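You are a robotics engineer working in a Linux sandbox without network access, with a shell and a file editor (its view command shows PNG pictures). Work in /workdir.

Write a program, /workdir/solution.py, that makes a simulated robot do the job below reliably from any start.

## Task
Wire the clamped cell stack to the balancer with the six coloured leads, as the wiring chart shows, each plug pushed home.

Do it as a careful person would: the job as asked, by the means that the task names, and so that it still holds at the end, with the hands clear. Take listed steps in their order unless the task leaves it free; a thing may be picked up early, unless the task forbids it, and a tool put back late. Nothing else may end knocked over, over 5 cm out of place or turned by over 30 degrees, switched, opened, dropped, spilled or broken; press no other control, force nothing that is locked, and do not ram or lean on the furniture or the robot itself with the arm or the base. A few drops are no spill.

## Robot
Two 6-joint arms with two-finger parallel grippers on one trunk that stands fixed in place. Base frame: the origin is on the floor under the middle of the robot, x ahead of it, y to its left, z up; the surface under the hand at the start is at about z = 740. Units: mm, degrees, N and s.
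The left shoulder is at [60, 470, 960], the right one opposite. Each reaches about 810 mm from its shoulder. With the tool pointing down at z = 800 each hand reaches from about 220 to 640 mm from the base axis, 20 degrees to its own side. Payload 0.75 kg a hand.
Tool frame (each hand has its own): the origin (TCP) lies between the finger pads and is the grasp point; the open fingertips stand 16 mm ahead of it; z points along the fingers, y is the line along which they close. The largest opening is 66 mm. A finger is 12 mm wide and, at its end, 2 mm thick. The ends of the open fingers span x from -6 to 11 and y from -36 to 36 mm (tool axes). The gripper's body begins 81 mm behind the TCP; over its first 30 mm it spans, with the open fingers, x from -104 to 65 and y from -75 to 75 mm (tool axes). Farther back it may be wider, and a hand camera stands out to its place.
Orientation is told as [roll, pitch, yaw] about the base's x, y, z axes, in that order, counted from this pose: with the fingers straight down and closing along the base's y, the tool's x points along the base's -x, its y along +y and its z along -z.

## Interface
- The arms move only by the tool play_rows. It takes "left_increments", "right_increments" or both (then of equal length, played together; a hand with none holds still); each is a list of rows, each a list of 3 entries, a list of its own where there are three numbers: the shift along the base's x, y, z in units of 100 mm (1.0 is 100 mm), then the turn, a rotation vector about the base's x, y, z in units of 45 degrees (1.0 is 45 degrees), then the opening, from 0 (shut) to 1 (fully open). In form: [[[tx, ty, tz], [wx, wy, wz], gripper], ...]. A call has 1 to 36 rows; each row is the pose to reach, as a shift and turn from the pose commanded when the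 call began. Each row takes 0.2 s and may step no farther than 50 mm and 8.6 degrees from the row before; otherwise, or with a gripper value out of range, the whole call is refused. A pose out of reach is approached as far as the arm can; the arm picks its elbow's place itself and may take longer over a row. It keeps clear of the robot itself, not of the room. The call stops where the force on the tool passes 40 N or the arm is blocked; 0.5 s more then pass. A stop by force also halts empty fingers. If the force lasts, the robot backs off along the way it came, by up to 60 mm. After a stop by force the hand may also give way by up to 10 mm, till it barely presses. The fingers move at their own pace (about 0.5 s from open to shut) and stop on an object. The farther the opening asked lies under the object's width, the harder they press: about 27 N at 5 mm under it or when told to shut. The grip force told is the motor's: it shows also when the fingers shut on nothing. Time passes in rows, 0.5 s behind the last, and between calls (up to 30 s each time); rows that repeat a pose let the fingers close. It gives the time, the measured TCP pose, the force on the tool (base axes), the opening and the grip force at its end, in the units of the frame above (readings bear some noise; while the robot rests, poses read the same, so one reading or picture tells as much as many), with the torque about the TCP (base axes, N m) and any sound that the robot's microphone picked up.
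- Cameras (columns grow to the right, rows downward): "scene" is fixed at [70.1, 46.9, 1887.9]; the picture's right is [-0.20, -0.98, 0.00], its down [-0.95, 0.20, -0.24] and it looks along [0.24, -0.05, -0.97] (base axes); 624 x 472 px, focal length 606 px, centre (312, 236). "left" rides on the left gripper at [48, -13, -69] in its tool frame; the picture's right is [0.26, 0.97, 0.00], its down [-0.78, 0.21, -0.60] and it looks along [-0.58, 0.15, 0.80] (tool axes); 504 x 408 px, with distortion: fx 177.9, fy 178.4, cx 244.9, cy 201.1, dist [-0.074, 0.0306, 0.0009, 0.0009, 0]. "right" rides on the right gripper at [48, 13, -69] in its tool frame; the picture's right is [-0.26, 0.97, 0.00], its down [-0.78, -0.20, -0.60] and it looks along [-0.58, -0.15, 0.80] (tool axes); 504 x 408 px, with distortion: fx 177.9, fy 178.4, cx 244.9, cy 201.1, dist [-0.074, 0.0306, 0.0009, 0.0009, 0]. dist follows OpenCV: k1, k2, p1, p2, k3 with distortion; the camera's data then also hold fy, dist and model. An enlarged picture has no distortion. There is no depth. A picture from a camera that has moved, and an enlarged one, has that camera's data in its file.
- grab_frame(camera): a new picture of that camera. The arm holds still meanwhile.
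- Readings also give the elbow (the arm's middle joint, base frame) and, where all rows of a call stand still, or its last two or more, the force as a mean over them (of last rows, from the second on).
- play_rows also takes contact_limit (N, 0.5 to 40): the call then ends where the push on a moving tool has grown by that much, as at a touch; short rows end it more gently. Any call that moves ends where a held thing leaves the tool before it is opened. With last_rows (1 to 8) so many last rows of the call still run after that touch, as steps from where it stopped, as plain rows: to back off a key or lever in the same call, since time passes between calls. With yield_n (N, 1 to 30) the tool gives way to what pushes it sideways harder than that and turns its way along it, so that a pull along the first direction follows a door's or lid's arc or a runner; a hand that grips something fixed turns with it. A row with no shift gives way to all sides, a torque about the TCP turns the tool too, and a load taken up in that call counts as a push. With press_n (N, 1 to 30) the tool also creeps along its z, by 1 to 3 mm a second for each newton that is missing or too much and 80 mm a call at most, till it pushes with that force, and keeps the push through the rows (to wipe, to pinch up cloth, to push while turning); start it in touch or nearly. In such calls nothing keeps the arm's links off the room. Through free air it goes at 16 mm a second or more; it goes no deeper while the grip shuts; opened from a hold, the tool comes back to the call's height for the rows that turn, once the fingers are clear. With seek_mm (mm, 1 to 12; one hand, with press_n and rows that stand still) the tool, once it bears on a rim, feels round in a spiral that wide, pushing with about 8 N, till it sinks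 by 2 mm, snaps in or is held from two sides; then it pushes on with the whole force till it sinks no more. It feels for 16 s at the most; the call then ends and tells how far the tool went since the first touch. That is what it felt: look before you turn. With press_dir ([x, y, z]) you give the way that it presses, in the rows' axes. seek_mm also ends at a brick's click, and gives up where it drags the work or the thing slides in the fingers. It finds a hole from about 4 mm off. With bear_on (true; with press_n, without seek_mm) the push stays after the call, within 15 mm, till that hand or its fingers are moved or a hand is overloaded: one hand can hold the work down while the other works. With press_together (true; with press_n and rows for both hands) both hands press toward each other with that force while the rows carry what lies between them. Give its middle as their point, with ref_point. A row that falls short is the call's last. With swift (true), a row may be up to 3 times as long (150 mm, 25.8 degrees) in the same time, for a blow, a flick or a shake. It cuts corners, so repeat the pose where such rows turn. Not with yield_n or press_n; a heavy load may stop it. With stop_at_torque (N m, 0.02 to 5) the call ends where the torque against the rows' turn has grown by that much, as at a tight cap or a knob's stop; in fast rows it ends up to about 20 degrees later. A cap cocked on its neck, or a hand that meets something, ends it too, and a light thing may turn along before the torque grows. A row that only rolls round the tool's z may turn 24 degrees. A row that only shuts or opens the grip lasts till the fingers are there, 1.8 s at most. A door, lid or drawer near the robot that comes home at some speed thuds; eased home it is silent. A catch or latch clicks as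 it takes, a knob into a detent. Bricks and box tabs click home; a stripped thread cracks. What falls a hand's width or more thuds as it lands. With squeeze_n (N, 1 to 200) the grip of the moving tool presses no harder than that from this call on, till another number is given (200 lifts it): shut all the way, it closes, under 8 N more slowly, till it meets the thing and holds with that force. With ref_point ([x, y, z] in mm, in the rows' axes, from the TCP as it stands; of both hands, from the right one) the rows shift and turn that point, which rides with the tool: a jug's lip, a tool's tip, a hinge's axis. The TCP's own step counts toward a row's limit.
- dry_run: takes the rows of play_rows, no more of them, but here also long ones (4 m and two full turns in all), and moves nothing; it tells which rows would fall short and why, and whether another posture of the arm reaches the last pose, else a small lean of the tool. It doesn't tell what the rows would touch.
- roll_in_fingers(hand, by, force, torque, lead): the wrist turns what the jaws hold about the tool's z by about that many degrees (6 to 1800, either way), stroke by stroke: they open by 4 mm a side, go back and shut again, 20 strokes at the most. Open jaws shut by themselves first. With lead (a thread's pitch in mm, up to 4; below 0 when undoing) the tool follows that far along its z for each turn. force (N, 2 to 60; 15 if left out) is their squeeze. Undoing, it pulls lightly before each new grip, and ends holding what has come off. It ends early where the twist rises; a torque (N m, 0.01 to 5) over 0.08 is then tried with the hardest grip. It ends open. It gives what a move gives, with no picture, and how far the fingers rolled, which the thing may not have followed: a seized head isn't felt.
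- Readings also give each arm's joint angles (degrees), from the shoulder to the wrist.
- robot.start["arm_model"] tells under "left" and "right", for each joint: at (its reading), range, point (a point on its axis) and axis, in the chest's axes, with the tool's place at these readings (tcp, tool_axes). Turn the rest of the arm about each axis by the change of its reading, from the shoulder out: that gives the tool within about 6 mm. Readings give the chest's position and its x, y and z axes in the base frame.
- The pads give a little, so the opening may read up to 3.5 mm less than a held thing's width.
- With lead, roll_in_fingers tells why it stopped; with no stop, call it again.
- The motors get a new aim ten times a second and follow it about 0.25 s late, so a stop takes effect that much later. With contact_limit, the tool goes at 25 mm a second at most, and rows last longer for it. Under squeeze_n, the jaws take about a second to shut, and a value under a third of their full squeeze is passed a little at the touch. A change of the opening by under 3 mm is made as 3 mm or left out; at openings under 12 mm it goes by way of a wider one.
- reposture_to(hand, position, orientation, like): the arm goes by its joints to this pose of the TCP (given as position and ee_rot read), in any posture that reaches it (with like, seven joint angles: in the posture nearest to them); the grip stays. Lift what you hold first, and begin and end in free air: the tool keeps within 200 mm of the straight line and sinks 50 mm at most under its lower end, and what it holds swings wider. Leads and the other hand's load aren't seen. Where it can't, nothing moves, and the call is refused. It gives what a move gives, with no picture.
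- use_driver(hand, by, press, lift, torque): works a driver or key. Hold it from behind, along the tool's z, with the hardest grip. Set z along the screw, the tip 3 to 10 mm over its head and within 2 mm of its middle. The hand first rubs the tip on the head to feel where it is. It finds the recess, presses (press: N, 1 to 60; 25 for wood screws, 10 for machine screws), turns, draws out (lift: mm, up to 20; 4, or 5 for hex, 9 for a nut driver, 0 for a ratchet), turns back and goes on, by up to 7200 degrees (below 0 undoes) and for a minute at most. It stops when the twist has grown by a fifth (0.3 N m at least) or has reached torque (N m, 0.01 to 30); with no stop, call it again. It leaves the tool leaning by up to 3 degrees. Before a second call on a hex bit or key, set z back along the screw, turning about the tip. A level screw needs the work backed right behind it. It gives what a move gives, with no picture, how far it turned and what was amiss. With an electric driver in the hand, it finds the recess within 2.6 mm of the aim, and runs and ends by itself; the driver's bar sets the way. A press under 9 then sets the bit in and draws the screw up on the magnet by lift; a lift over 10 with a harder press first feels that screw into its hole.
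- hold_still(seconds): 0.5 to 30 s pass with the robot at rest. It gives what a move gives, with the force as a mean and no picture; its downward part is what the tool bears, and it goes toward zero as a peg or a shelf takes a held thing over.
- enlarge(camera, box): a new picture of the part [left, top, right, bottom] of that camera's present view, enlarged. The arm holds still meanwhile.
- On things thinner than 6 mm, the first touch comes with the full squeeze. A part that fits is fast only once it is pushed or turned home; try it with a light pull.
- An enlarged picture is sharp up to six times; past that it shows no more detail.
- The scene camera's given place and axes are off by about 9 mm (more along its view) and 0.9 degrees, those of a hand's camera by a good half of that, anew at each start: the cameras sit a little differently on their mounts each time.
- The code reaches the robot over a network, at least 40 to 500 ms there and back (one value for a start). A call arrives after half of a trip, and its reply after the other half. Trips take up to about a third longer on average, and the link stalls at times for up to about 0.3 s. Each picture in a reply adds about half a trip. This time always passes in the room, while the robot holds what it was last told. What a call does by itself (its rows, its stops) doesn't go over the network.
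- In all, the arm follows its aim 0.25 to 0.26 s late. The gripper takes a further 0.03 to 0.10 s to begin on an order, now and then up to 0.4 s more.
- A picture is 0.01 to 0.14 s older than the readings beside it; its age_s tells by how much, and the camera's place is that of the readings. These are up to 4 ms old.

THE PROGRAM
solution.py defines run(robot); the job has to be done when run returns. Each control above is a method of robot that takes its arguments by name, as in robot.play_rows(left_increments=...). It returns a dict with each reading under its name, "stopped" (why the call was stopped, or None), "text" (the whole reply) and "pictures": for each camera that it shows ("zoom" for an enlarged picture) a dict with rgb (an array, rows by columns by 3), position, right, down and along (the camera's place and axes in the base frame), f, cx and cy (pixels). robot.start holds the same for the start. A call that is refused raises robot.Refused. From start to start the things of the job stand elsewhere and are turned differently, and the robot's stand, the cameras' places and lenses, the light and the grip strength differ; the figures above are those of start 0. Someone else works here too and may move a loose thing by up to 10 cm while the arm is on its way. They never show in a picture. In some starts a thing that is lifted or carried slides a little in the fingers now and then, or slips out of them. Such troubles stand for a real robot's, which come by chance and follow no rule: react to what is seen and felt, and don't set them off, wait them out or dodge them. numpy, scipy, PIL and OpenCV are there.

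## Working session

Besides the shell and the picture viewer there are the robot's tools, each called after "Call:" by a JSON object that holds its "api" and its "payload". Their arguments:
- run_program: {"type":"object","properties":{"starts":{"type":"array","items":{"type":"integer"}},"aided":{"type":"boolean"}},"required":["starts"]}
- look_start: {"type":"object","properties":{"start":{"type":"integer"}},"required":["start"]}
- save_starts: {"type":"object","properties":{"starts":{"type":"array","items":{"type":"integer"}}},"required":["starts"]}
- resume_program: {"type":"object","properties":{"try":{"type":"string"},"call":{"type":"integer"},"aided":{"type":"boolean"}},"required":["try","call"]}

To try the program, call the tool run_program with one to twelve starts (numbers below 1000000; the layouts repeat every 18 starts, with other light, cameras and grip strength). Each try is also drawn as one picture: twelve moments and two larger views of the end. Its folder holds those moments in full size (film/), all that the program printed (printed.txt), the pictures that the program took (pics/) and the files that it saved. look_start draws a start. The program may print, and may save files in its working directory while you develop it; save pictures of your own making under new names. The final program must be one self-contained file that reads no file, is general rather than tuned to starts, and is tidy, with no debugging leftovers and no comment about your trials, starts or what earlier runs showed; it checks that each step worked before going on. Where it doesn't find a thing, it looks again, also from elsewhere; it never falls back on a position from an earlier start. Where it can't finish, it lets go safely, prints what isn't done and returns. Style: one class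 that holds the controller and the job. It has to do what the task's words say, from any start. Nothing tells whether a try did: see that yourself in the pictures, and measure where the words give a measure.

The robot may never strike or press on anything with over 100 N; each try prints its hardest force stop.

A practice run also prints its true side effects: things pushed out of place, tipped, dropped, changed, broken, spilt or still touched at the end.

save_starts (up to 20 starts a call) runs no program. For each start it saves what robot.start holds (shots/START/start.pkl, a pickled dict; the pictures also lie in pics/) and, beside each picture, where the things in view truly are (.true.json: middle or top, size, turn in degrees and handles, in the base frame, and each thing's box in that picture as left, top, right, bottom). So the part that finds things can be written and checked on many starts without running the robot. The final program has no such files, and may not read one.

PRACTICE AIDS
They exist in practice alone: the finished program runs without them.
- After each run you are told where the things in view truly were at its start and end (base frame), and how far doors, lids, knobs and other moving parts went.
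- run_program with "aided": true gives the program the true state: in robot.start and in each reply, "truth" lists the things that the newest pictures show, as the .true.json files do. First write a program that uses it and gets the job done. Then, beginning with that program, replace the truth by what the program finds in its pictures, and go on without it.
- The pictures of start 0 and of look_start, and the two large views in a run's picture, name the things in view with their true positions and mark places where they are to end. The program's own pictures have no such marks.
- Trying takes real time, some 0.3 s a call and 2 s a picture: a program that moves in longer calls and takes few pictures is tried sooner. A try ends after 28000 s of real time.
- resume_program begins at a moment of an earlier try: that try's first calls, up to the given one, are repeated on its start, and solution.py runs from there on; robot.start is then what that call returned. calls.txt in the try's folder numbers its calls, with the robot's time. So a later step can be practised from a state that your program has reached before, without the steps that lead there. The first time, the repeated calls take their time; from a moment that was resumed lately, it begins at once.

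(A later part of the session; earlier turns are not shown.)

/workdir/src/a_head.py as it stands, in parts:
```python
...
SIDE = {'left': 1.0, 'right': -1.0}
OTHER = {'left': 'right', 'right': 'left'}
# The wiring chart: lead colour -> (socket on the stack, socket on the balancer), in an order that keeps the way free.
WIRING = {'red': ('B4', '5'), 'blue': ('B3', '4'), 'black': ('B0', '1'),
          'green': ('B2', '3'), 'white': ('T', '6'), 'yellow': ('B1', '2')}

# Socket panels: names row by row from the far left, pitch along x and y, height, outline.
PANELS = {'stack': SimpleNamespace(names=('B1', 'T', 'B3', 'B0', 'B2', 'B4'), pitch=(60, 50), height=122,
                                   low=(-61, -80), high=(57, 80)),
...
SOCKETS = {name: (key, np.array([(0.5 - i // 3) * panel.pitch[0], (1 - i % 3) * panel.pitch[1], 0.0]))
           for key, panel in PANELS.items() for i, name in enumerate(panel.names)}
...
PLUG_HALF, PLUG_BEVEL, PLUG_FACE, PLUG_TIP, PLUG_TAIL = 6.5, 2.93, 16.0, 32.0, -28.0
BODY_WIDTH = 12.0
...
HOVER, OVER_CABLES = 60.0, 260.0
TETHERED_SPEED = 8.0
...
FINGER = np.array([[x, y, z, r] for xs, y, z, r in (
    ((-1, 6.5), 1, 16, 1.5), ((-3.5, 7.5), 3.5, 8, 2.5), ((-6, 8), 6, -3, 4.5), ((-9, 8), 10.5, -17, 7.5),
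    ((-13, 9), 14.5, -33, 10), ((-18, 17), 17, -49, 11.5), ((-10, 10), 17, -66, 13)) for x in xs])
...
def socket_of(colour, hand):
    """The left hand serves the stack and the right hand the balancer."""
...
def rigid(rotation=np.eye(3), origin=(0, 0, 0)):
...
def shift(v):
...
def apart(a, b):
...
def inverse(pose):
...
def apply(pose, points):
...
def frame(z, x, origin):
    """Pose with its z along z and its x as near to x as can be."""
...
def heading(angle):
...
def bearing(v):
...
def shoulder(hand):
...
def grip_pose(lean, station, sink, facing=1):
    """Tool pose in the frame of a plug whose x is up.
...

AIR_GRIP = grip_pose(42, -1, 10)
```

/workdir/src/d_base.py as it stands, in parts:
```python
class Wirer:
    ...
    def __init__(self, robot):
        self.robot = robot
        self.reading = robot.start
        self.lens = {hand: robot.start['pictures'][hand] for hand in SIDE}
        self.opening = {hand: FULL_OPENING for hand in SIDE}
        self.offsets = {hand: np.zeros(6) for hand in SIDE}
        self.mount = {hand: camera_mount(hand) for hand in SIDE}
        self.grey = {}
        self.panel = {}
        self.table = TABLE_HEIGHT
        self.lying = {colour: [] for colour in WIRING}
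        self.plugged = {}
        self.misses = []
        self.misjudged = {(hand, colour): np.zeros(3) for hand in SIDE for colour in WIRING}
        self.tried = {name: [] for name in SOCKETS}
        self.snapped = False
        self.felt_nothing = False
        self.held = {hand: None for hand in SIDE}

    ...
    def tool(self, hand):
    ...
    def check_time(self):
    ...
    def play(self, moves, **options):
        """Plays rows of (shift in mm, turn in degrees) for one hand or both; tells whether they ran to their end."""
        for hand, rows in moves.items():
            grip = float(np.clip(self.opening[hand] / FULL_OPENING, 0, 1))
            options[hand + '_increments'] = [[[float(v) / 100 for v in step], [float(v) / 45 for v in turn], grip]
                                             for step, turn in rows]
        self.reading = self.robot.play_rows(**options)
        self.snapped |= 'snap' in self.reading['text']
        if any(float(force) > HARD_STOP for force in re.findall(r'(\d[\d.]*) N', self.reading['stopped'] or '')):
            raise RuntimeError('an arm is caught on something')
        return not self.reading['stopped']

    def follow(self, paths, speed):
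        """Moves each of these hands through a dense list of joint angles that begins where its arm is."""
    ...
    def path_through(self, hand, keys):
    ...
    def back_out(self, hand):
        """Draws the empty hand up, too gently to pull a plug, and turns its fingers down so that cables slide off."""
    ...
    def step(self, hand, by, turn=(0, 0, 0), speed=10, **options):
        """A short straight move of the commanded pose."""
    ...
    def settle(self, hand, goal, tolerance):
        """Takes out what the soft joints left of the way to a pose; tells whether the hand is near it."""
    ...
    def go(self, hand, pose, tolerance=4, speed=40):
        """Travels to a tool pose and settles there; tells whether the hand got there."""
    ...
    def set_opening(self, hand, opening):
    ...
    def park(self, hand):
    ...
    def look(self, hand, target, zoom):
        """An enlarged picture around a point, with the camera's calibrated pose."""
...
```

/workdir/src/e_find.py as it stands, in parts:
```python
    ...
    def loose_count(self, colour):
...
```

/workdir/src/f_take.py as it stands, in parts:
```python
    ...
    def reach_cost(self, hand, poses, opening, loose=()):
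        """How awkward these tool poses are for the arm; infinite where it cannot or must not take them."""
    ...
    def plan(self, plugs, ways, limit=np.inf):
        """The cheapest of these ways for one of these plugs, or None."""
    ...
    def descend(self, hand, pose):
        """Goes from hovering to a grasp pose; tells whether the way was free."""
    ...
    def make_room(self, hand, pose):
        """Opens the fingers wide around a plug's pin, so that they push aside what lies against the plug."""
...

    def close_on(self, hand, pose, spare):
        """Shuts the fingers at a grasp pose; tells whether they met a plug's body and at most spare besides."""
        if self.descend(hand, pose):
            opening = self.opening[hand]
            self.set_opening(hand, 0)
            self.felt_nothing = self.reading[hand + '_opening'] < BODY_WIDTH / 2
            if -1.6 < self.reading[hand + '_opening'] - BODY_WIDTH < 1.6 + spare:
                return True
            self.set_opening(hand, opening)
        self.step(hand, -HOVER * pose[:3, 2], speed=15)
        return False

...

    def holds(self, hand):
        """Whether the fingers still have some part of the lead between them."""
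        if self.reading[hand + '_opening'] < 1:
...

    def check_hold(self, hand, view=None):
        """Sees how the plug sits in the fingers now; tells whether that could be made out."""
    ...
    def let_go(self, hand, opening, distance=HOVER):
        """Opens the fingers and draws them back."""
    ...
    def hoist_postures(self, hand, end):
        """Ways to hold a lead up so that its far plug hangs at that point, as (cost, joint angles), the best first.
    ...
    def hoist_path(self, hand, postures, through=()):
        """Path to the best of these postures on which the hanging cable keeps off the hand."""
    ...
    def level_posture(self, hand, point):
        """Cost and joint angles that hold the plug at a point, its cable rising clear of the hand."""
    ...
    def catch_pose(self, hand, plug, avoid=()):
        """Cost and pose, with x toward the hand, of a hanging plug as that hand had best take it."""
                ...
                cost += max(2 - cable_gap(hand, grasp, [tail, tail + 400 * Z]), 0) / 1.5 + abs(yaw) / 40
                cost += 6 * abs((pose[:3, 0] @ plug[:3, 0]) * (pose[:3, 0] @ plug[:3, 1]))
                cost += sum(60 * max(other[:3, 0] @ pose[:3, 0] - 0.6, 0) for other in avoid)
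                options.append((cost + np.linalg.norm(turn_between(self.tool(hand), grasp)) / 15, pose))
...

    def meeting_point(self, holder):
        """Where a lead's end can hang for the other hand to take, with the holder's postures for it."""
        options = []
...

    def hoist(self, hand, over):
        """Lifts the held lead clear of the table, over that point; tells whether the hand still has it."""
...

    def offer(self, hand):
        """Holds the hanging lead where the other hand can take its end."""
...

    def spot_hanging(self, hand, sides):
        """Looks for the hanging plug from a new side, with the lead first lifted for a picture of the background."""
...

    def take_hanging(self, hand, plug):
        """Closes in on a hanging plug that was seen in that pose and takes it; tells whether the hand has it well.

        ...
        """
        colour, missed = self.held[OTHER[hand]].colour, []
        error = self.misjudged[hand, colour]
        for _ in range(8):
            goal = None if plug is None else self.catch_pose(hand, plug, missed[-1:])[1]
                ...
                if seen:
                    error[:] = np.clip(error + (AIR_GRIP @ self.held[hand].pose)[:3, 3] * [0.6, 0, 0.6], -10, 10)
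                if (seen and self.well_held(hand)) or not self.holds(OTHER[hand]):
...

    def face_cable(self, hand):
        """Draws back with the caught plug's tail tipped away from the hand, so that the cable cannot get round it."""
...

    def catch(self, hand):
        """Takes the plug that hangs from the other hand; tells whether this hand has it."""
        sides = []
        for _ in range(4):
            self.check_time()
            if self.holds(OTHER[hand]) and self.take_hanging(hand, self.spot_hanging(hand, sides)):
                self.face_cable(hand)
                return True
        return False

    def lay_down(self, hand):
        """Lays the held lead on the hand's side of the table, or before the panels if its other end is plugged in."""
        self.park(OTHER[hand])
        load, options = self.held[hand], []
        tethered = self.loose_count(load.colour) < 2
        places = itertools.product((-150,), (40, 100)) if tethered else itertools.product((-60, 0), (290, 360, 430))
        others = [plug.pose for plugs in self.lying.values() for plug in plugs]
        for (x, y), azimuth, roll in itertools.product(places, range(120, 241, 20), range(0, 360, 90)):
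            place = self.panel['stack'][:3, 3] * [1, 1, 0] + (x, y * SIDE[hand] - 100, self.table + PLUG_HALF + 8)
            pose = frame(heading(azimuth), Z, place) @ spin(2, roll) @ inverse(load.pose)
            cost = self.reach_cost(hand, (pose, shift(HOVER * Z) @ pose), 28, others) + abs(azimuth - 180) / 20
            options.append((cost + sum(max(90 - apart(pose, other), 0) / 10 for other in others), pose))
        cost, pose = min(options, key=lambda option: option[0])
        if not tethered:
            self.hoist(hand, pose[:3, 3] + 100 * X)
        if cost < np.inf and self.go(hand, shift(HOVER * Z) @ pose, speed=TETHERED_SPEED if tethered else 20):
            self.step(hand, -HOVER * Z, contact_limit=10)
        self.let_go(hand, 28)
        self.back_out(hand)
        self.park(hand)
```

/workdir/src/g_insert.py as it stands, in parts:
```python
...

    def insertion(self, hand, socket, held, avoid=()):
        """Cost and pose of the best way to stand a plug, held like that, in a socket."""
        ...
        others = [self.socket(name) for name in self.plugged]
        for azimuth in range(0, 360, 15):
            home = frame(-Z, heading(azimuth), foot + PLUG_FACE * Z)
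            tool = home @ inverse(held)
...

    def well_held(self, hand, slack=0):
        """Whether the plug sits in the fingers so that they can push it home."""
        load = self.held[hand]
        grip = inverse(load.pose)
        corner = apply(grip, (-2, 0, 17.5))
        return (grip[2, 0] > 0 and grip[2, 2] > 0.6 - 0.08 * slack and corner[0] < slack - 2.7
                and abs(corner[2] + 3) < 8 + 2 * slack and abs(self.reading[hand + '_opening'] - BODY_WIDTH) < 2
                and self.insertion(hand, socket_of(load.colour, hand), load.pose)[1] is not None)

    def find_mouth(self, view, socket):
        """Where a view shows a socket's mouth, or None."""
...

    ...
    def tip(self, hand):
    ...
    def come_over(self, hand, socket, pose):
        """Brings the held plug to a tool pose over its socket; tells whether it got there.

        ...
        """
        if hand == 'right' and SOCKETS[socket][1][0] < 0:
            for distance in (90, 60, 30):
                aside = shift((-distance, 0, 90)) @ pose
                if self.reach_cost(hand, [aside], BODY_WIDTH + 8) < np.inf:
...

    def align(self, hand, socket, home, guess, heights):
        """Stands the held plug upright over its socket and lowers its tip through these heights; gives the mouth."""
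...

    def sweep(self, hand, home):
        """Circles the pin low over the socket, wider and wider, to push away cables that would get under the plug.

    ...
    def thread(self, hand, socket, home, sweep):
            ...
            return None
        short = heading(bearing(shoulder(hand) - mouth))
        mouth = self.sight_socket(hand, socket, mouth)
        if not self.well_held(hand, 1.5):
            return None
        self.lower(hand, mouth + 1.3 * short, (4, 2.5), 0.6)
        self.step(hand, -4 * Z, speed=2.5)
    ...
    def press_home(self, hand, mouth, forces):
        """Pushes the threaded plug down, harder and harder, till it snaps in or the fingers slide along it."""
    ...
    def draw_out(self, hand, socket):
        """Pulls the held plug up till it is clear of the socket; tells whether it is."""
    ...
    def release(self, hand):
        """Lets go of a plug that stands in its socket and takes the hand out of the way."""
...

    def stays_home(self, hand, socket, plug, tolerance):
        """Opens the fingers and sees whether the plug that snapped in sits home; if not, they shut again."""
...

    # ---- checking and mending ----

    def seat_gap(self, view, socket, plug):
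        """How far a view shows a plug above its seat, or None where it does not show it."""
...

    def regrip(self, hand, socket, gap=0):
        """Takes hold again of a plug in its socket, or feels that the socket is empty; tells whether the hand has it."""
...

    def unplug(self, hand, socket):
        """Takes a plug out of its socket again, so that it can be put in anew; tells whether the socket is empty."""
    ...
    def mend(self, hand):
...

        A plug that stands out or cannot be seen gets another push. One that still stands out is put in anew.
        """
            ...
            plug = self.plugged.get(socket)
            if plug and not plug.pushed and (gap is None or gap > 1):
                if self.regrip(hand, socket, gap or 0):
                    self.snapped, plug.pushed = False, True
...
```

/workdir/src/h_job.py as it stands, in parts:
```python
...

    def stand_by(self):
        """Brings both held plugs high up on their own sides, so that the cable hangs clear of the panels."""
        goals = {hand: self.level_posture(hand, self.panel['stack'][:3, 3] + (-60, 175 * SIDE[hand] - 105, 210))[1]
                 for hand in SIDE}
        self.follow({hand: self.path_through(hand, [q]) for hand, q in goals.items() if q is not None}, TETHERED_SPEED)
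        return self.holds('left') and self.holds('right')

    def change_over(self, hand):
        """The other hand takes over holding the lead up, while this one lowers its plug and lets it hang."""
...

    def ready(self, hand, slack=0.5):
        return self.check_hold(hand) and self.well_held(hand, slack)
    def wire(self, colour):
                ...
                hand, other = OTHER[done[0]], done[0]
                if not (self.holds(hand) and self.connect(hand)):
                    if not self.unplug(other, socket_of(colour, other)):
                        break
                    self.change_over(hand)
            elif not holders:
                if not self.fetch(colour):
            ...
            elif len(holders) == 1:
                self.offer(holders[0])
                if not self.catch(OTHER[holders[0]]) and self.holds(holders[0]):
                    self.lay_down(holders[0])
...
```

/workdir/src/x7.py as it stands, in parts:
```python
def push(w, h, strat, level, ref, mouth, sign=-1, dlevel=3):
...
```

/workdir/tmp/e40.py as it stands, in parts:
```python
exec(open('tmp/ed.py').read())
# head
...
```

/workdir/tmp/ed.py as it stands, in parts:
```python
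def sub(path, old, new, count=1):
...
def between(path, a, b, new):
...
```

View /workdir/tmp/a.png

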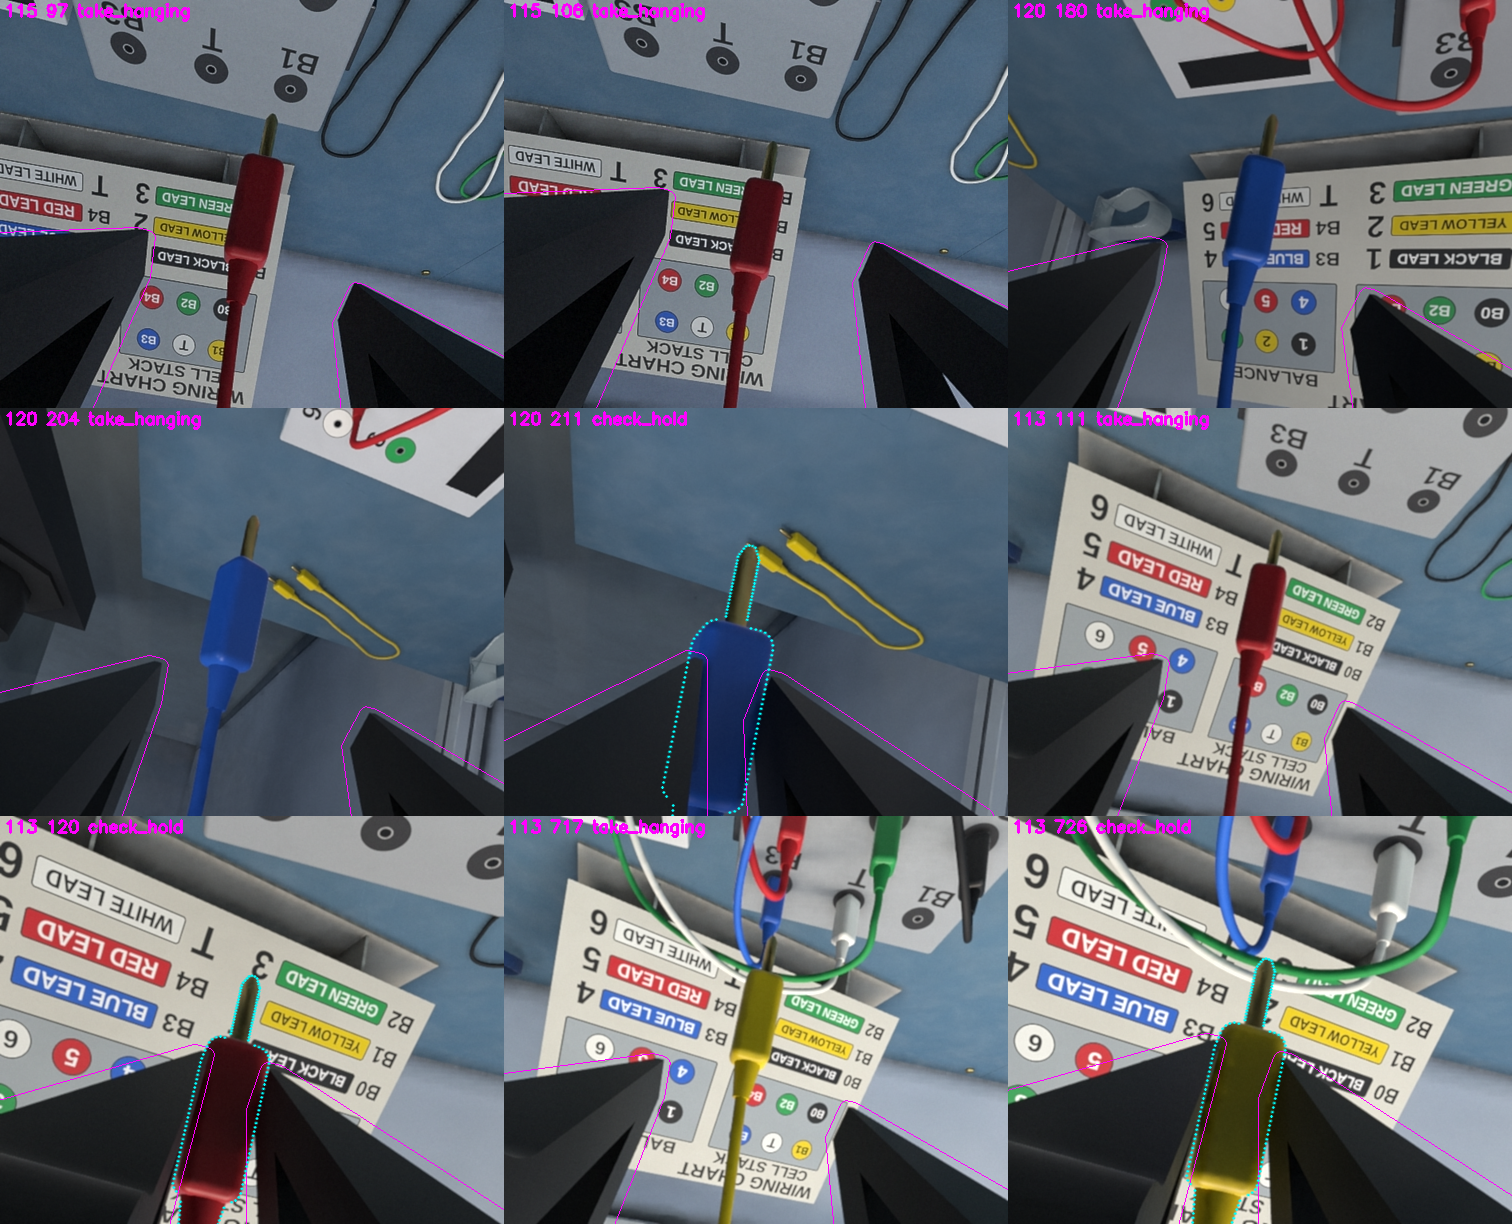

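```bash
cd /workdir; cp -r src src_bak5; cat tmp/ed.py; cat > tmp/e41.py <<'E'
exec(open('tmp/ed.py').read())
A,D,F,G,H='src/a_head.py','src/d_base.py','src/f_take.py','src/g_insert.py','src/h_job.py'
between(A,"WIRING = {","\n# Socket panels","""WIRING = {'blue': ('B3', '4'), 'red': ('B4', '5'), 'black': ('B0', '1'),
          'white': ('T', '6'), 'yellow': ('B1', '2'), 'green': ('B2', '3')}
""")
sub(A,"AIR_GRIP = grip_pose(42, -1, 10)","AIR_GRIP = grip_pose(42, -1, 9.3)")
sub(D,"""        self.misjudged = {(hand, colour): np.zeros(3) for hand in SIDE for colour in WIRING}
        self.tried = {name: [] for name in SOCKETS}
""","""        self.failed = {name: [] for name in SOCKETS}
""")
sub(D,"""        self.snapped |= 'snap' in self.reading['text']
""","""        sounds = ' '.join(re.findall(r'heard:.*', self.reading['text']))
        self.snapped |= 'snap' in sounds
        for plug in self.plugged.values():
            plug.trusted &= 'pop' not in sounds
""")
between(F,"    def close_on(","    def holds(",'''    def shut_on(self, hand, colour, plug, grip, spare=0):
        """Shuts the fingers on a plug in that pose; tells whether they met its body and at most spare besides."""
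        opening = self.opening[hand]
        self.set_opening(hand, 0)
        self.felt_nothing = self.reading[hand + '_opening'] < BODY_WIDTH / 2
        if -1.6 < self.reading[hand + '_opening'] - BODY_WIDTH < 1.6 + spare:
            self.held[hand] = SimpleNamespace(colour=colour, pose=inverse(grip))
            self.held[hand].pose[[0, 2], 3] = (inverse(self.tool(hand)) @ plug)[[0, 2], 3]
        else:
            self.set_opening(hand, opening)
        return self.holds(hand)

    def grasp(self, hand, colour, plug, grip, spare=0):
        """From hovering, takes hold of a plug that is in that pose; tells whether the hand has it."""
        if not (self.descend(hand, plug @ grip) and self.shut_on(hand, colour, plug, grip, spare)):
            self.step(hand, -HOVER * (plug @ grip)[:3, 2], speed=15)
        return self.holds(hand)

    def pick(self, plan):
        """Takes the plug from the table and lifts it; tells whether the hand has it.

        A plug that keeps proving too wide lies on its edge and is taken across its corners.
        """
        hand, plug = plan.hand, plan.plug
        spare = 5.5 * (sum(apart(missed, plug.pose) < 25 for missed in self.misses) > 1)
        self.opening[hand] = plan.opening
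        self.misses.append(plug.pose @ plan.grip)
        if plan.opening < BODY_WIDTH:
            self.make_room(hand, plug.pose @ plan.grip)
            self.lying[plug.colour] = []
        elif self.grasp(hand, plug.colour, plug.pose, plan.grip, spare):
            self.lying[plug.colour] = []
            self.step(hand, 70 * Z, speed=12)
            self.check_hold(hand)
        return self.holds(hand)

''')
sub(F,"""                cost += 6 * abs((pose[:3, 0] @ plug[:3, 0]) * (pose[:3, 0] @ plug[:3, 1]))
""","""                askew = abs((pose[:3, 0] @ plug[:3, 0]) * (pose[:3, 0] @ plug[:3, 1]))
                cost += 6 * askew + 60 * max(askew - 0.35, 0)
""")
between(F,"    def meeting_point(","    def hoist(",'''    def meeting_point(self, holder, tilt=0):
        """Where a lead's end can hang for the other hand to take, with the holder's postures for it.

        tilt allows for a plug that points toward the other arm, which then has to reach farther.
        """
        options = []
        for ahead, side, height in itertools.product((95, 130), range(-50, 151, 50), (220, 250, 280)):
            end = np.array([self.panel['stack'][0, 3] - ahead, side * SIDE[holder], self.table + height])
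            plug = frame(tilt * heading(bearing(shoulder(OTHER[holder]) - end)) - Z, X, end)
            postures = self.hoist_postures(holder, end)
            if postures:
                cost = postures[0][0] + min(self.catch_pose(OTHER[holder], plug)[0], 50)
                options.append((cost + ahead / 8 - height / 30 + 3 * (height < 250), end, postures))
        return min(options, key=lambda option: option[0], default=(0, end, []))[1:]

''')
between(F,"    def offer(","    def spot_hanging(",'''    def offer(self, hand, tilt):
        """Holds the hanging lead where the other hand can take its end."""
        self.park(OTHER[hand])
        self.follow({hand: self.hoist_path(hand, self.meeting_point(hand, tilt)[1])}, 20)

''')
sub(F,"""        colour, missed = self.held[OTHER[hand]].colour, []
        error = self.misjudged[hand, colour]
        for _ in range(8):""","""        colour, missed, error = self.held[OTHER[hand]].colour, [], np.zeros(3)
        for _ in range(10):""")
sub(F,"error[:] = np.clip(error + (AIR_GRIP @ self.held[hand].pose)[:3, 3] * [0.6, 0, 0.6], -10, 10)","error += (AIR_GRIP @ self.held[hand].pose)[:3, 3] * [0.3, 0, 0.3]")
between(F,"    def catch(",None,'''    def catch(self, hand):
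        """Takes the plug that hangs from the other hand; tells whether this hand has it."""
        for tilt in (0, 0.8):
            sides = []
            if self.holds(OTHER[hand]):
                self.offer(OTHER[hand], tilt)
            for _ in range(3):
                self.check_time()
                if self.holds(OTHER[hand]) and self.take_hanging(hand, self.spot_hanging(hand, sides)):
                    self.face_cable(hand)
                    return True
        return False

    def resting_poses(self, hand, places):
        """Tool poses that set the held plug down at one of these places from the stack, the best first."""
        others, options = [plug.pose for plugs in self.lying.values() for plug in plugs], []
        for place, azimuth, lean, roll in itertools.product(places, range(120, 241, 30), (0, 0.45, 0.95), (0, 180)):
            pose = frame(lean * heading(azimuth) - Z, heading(azimuth + roll), (0, 0, 0))
            plug = pose @ self.held[hand].pose
            lowest = np.r_[apply(plug, [PLUG_TAIL * Z, PLUG_TIP * Z]) - PLUG_HALF * Z, apply(pose, FINGER[:, :3])][:, 2].min()
            pose[:3, 3] = *(self.panel['stack'][:2, 3] + place), self.table + 8 - lowest
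            cost = self.reach_cost(hand, (pose, shift(HOVER * Z) @ pose), 28, others) + 10 * abs(plug[2, 2]) + 4 * plug[0, 2]
            options.append((cost + sum(max(90 - apart(pose, other), 0) / 10 for other in others), pose))
        return [pose for cost, pose in sorted(options, key=lambda option: option[0]) if cost < np.inf]

    def lay_down(self, hand):
        """Lays the held lead on the hand's side of the table, or before the panels if its other end is plugged in."""
        self.park(OTHER[hand])
        tethered = self.loose_count(self.held[hand].colour) < 2
        places = itertools.product((-130, -90), (0, 60, 200, 260)) if tethered else itertools.product((-60, 0), (290, 360, 430))
        poses = self.resting_poses(hand, [(x, y * SIDE[hand] - 100) for x, y in places])
        if poses and not tethered:
            self.hoist(hand, poses[0][:3, 3] + 130 * X)
        for pose in poses[:3]:
            if self.go(hand, shift(HOVER * Z) @ pose, speed=TETHERED_SPEED if tethered else 20):
                self.step(hand, -HOVER * Z, contact_limit=10)
                break
        self.let_go(hand, 28)
        self.back_out(hand)
        self.park(hand)
''')
sub(G,"""    def insertion(self, hand, socket, held, avoid=()):""","""    def insertion(self, hand, socket, held, avoid=(), azimuths=range(0, 360, 15)):""")
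sub(G,"for azimuth in range(0, 360, 15):\n            home","for azimuth in azimuths:\n            home")
between(G,"    def well_held(","    def find_mouth(",'''    def well_held(self, hand, slack=0):
        """Whether the plug sits in the fingers so that they can push it home or, with some slack, at least thread it."""
        load = self.held[hand]
        grip = inverse(load.pose)
        corner = apply(grip, (-2, 0, 17.5))
        return (grip[2, 0] > 0 and grip[2, 2] > 0.6 - 0.08 * slack and -16 - 3 * slack < corner[0] < 2 * slack - 2.7
                and abs(corner[2] + 3) < 8 + 2 * slack and abs(self.reading[hand + '_opening'] - BODY_WIDTH) < 2 + slack / 3
                and self.insertion(hand, socket_of(load.colour, hand), load.pose)[1] is not None)

''')
sub(G,"""        if hand == 'right' and SOCKETS[socket][1][0] < 0:
            for distance in (90, 60, 30):
                aside = shift((-distance, 0, 90)) @ pose""","""        x, y, _ = SOCKETS[socket][1]
        if hand == 'right' and x < 0:
            for distance in (90, 60, 30):
                aside = shift((-min(distance, 90 - y), 0, 90)) @ pose""")
between(G,"    def sweep(","        short = heading",'''    def sweep(self, hand, home, width, drop):
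        """Circles the pin low over the socket, wider and wider, to be rid of cables that would get under the plug.

        It ends on a stroke toward the hand, so that a pin that drags leaves the plug tipped the harmless way.
        """
        radii = np.minimum(np.arange(5, width + 12), width)
        angles = bearing(home[:3, 0]) + 30 * (np.arange(len(radii)) - len(radii) + 1)
        places = [radius * heading(angle) - drop * min(radius / 9, 1) * Z for radius, angle in zip(radii, angles)]
        places += [places[-1], places[-1] + (3 + drop) * Z, places[-1] / 2 + (3 + drop) * Z, 3 * Z]
        self.play({hand: [(place, np.zeros(3)) for place in places]})
        return self.holds(hand)

    def thread(self, hand, socket, home):
        """Sets the held plug's pin into the socket's mouth; gives that mouth, or None if the pin did not go in.

        After a failure at this socket it first sweeps: for cables in the air, and then for those that lie there.
        A push makes the soft arm slide away from its shoulder, so the pin lands a little short and circles there.
        """
        if not self.come_over(hand, socket, shift(HOVER * Z) @ home @ inverse(self.held[hand].pose)):
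            return None
        mouth, failures = self.align(hand, socket, home, self.socket(socket), (32, 22, 15, 10, 7)), len(self.failed[socket])
        if failures and self.sweep(hand, home, *((14, 0) if failures % 3 == 1 else (24, 4.5))):
            mouth = self.align(hand, socket, home, mouth, (12, 9, 7))
        if not self.holds(hand):
            return None
''')
sub(G,"""        if not self.well_held(hand, 1.5):
            return None
""","""        if not self.well_held(hand, 3) or (self.tool(hand) @ self.held[hand].pose)[2, 2] > -0.99:
            return None
""")
between(G,"    def stays_home(","    # ---- checking",'''    def grip_anew(self, hand, plug, gap):
        """Moves the open fingers to their place on a plug that stands that far above its seat, and shuts them."""
        pose, self.held[hand] = shift(gap * Z) @ plug.pose, None
        return (all(self.settle(hand, pose @ AIR_GRIP, tolerance) for tolerance in (1, 2))
                and self.shut_on(hand, plug.colour, pose, AIR_GRIP))

    def seat(self, hand, socket, plug):
        """Pushes the threaded plug home; tells whether it was heard and seen to be there. If not, it is gripped anew."""
        mouth, failures = apply(plug.pose, PLUG_FACE * Z), len(self.failed[socket])
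        if not self.well_held(hand, 0.3):
            gap = self.tip(hand)[2] - apply(plug.pose, PLUG_TIP * Z)[2]
            self.set_opening(hand, 22)
            self.grip_anew(hand, plug, gap)
        if self.holds(hand):
            self.press_home(hand, mouth, (15, 18, 18, 21, 24)[:3 + failures // 2])
        self.set_opening(hand, 22)
        gap = self.seat_gap(self.look(hand, plug.pose[:3, 3], 2.7), socket, plug)
        plug.trusted = self.snapped and (gap is None or gap < 1.5 + 0.15 * failures)
        if not plug.trusted:
            self.grip_anew(hand, plug, 5 if gap is None else gap)
        return plug.trusted

    def connect(self, hand):
        """Brings the held plug home in its socket and lets it go; tells whether it stands there now.

        Every third attempt comes from a new side.
        """
        colour = self.held[hand].colour
        socket = socket_of(colour, hand)
        for attempt in range(6):
            self.check_time()
            if not (self.ready(hand, 3) if attempt else self.well_held(hand, 3)):
                break
            home = self.insertion(hand, socket, self.held[hand].pose, self.failed[socket][2::3][-1:])[1]
            self.snapped = False
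            mouth = self.thread(hand, socket, home)
            if mouth is not None:
                plug = SimpleNamespace(colour=colour, pose=rigid(home[:3, :3], mouth + PLUG_FACE * Z), pushed=False)
                if self.seat(hand, socket, plug) or not self.draw_out(hand, socket):
                    self.plugged[socket] = plug
                    self.release(hand)
                    if plug.trusted or not self.unplug(hand, socket):
                        return True
            self.failed[socket].append(home)
            self.step(hand, max(self.socket(socket)[2] + 100 - self.tool(hand)[2, 3], 0) * Z, speed=TETHERED_SPEED)
        return False

''')
between(G,"    def regrip(","    def unplug(",'''    def regrip(self, hand, socket, gap=0, spare=0):
        """Takes hold again of a plug in its socket, or feels that the socket is empty; tells whether the hand has it."""
        plug, missed, empty = self.plugged[socket], [], 0
        faces = bearing(plug.pose[:3, 0]) + np.add.outer((0, 90, 180, 270), (0, -15, 15)).ravel()
        if not self.holds(OTHER[hand]):
            self.park(OTHER[hand])
        for opening in (22, 28, 22):
            del self.plugged[socket]
            home = self.insertion(hand, socket, inverse(AIR_GRIP), missed[1:], faces)[1]
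            self.plugged[socket] = plug
            if home is None:
                break
            pose = rigid(home[:3, :3], plug.pose[:3, 3] + gap * Z)
            self.opening[hand], self.felt_nothing = opening, False
            if self.go(hand, pose @ AIR_GRIP @ shift(-HOVER * Z)) and self.grasp(hand, plug.colour, pose, AIR_GRIP, spare):
                plug.pose[:3, :3] = home[:3, :3]
                return True
            missed.append(home)
            empty += self.felt_nothing
            self.back_out(hand)
        if empty > 1:
            del self.plugged[socket]
        return False

''')
sub(G,"""        A plug that stands out or cannot be seen gets another push. One that still stands out is put in anew.""",
"""        A plug that stands out, or is unseen and in doubt, gets another push. If it still stands out, it is put in anew.""")
sub(G,"""            if plug and not plug.pushed and (gap is None or gap > 1):
                if self.regrip(hand, socket, gap or 0):""","""            if plug and not plug.pushed and (not plug.trusted if gap is None else gap > 1 + 0.4 * plug.trusted):
                if self.regrip(hand, socket, gap or 0, 5):""")
between(H,"    def stand_by(","    def change_over(",'''    def stand_by(self):
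        """Brings the held plugs high up on their own sides, so that the cable hangs clear of the panels."""
        goals = {hand: self.level_posture(hand, self.panel['stack'][:3, 3] + (-60, 175 * SIDE[hand] - 105, 210))[1]
                 for hand in SIDE if self.holds(hand)}
        self.follow({hand: self.path_through(hand, [q]) for hand, q in goals.items() if q is not None}, TETHERED_SPEED)
        return self.holds('left') and self.holds('right')

''')
sub(H,"""                if not (self.holds(hand) and self.connect(hand)):
                    if not self.unplug(other, socket_of(colour, other)):
                        break
                    self.change_over(hand)
""","""                if not (self.holds(hand) and self.connect(hand)):
                    self.start_over(colour, other)
""")
sub(H,"""                self.offer(holders[0])
""","")
sub(H,"""    def ready(""",'''    def start_over(self, colour, hand):
        """Unplugs the end of a lead that is in and holds the lead up by it, so that its other end can be taken anew."""
        socket = socket_of(colour, hand)
        self.stand_by()
        if self.unplug(hand, socket) and self.holds(hand):
            if self.holds(OTHER[hand]):
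                self.change_over(OTHER[hand])
            else:
                self.hoist(hand, self.socket(socket) - 70 * X)

    def ready(''')
E
python3 tmp/e41.py && sed -n 36,75p src/h_job.py; cat mk2.sh m47.py
```

```text
def sub(path, old, new, count=1):
    path='/workdir/src/'+path; s=open(path).read(); assert old in s, (path, old); open(path,'w').write(s.replace(old,new,count))
def between(path, a, b, new):
    path='/workdir/src/'+path; s=open(path).read(); i=s.index(a); j=s.index(b,i) if b else len(s); open(path,'w').write(s[:i]+new+s[j:])
#!/bin/bash
cd /workdir/src; cat [a-h]_*.py dev.py "$@" > ../solution.py; python3 -m py_compile ../solution.py
from m34 import *
class Fake:
    Refused=ValueError
    def __init__(s,w,r): s.w=w; s.start={'time_s':0}; s.r=dict(r)
    def play_rows(s,**kw):
        for h in SIDE:
            rows=kw.get(h+'_increments')
            if rows:
                assert 1<=len(rows)<=36
                P=np.array([[0,0,0]]+[r[0] for r in rows])*100; T=np.array([[0,0,0]]+[r[1] for r in rows])*45
                assert np.linalg.norm(np.diff(P,axis=0),axis=1).max()<=50 and np.linalg.norm(np.diff(T,axis=0),axis=1).max()<=8.6
                pose=forward(h,s.w.read_joints(h)); pose=rigid(Rotation.from_rotvec(T[-1],degrees=True).as_matrix()@pose[:3,:3],pose[:3,3]+P[-1])
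                q=backward(h,pose); s.r=dict(s.r); s.r[h+'_position']=list(pose[:3,3]); s.r[h+'_ee_rot']=list(Rotation.from_matrix(pose[:3,:3]@np.diag([-1.,1,-1])).as_euler('xyz',degrees=True)); s.r[h+'_joint angles']=list(np.insert(q,2,0)); s.r[h+'_opening']=max(rows[-1][2]*66,12 if s.w.held[h] else 0)
        s.r['text']='snap' if kw.get('press_n',0)>14 else ''; s.r['stopped']=None
        return s.r
C=calls('039_start106'); v=some('039_start106',[356])[0]; w=prep(v); w.reading=C[355][2]; w.robot=Fake(w,w.reading)
w.misjudged={(h,c):np.zeros(3) for h in SIDE for c in WIRING}; w.misses=[]
w.note_plugs(v,w.lying['red'][0].pose[:3,3],130); print(len(w.lying['red']))
ways=w.ways('red'); p=w.plan(w.lying['red'],ways); print(p.cost,p.hand,p.opening,apply(p.grip,[(-2,0,17.5),(7.5,0,17.5)]))
print(w.pick(p), w.lying['red'], w.opening)
# insertion with ideal vision
v=some('039_start106',[120])[0]; w=prep(v); C=calls('039_start106'); n=max(k for k in C if k<=v.n and C[k][0]=='play_rows'); w.reading=C[n][2]; w.robot=Fake(w,w.reading); print(w.held.keys(), [bool(x) for x in w.held.values()], w.plugged.keys())
w.sight_socket=lambda h,s,g: w.socket(s); w.check_hold=lambda h,v=None: True; w.look=lambda *a: None; w.seat_gap=lambda *a: 3.0
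for h in SIDE:
    w.held[h]=SimpleNamespace(colour='blue',pose=inverse(AIR_GRIP)); w.robot.r[h+'_opening']=12; w.reading[h+'_opening']=12; w.opening[h]=0
    s=socket_of('blue',h); home=w.insertion(h,s,w.held[h].pose)[1]
    print(h, w.well_held(h), w.thread(h,s,home,True), w.tip(h)-w.socket(s), w.stays_home(h,s,None,1.5))
w.robot.r['time_s']=10; w.check_time(); w.give_up(); print('ok', w.held)Traceback (most recent call last):
  File "/workdir/tmp/e41.py", line 3, in <module>
    between(A,"WIRING = {","\n# Socket panels","""WIRING = {'blue': ('B3', '4'), 'red': ('B4', '5'), 'black': ('B0', '1'),
    ~~~~~~~^^^^^^^^^^^^^^^^^^^^^^^^^^^^^^^^^^^^^^^^^^^^^^^^^^^^^^^^^^^^^^^^^^^^^^^^^^^^^^^^^^^^^^^^^^^^^^^^^^^^^^^^^^^^^^^
              'white': ('T', '6'), 'yellow': ('B1', '2'), 'green': ('B2', '3')}
              ^^^^^^^^^^^^^^^^^^^^^^^^^^^^^^^^^^^^^^^^^^^^^^^^^^^^^^^^^^^^^^^^^
    """)
    ^^^^
  File "<string>", line 4, in between
FileNotFoundError: [Errno 2] No such file or directory: '/workdir/src/src/a_head.py'
```

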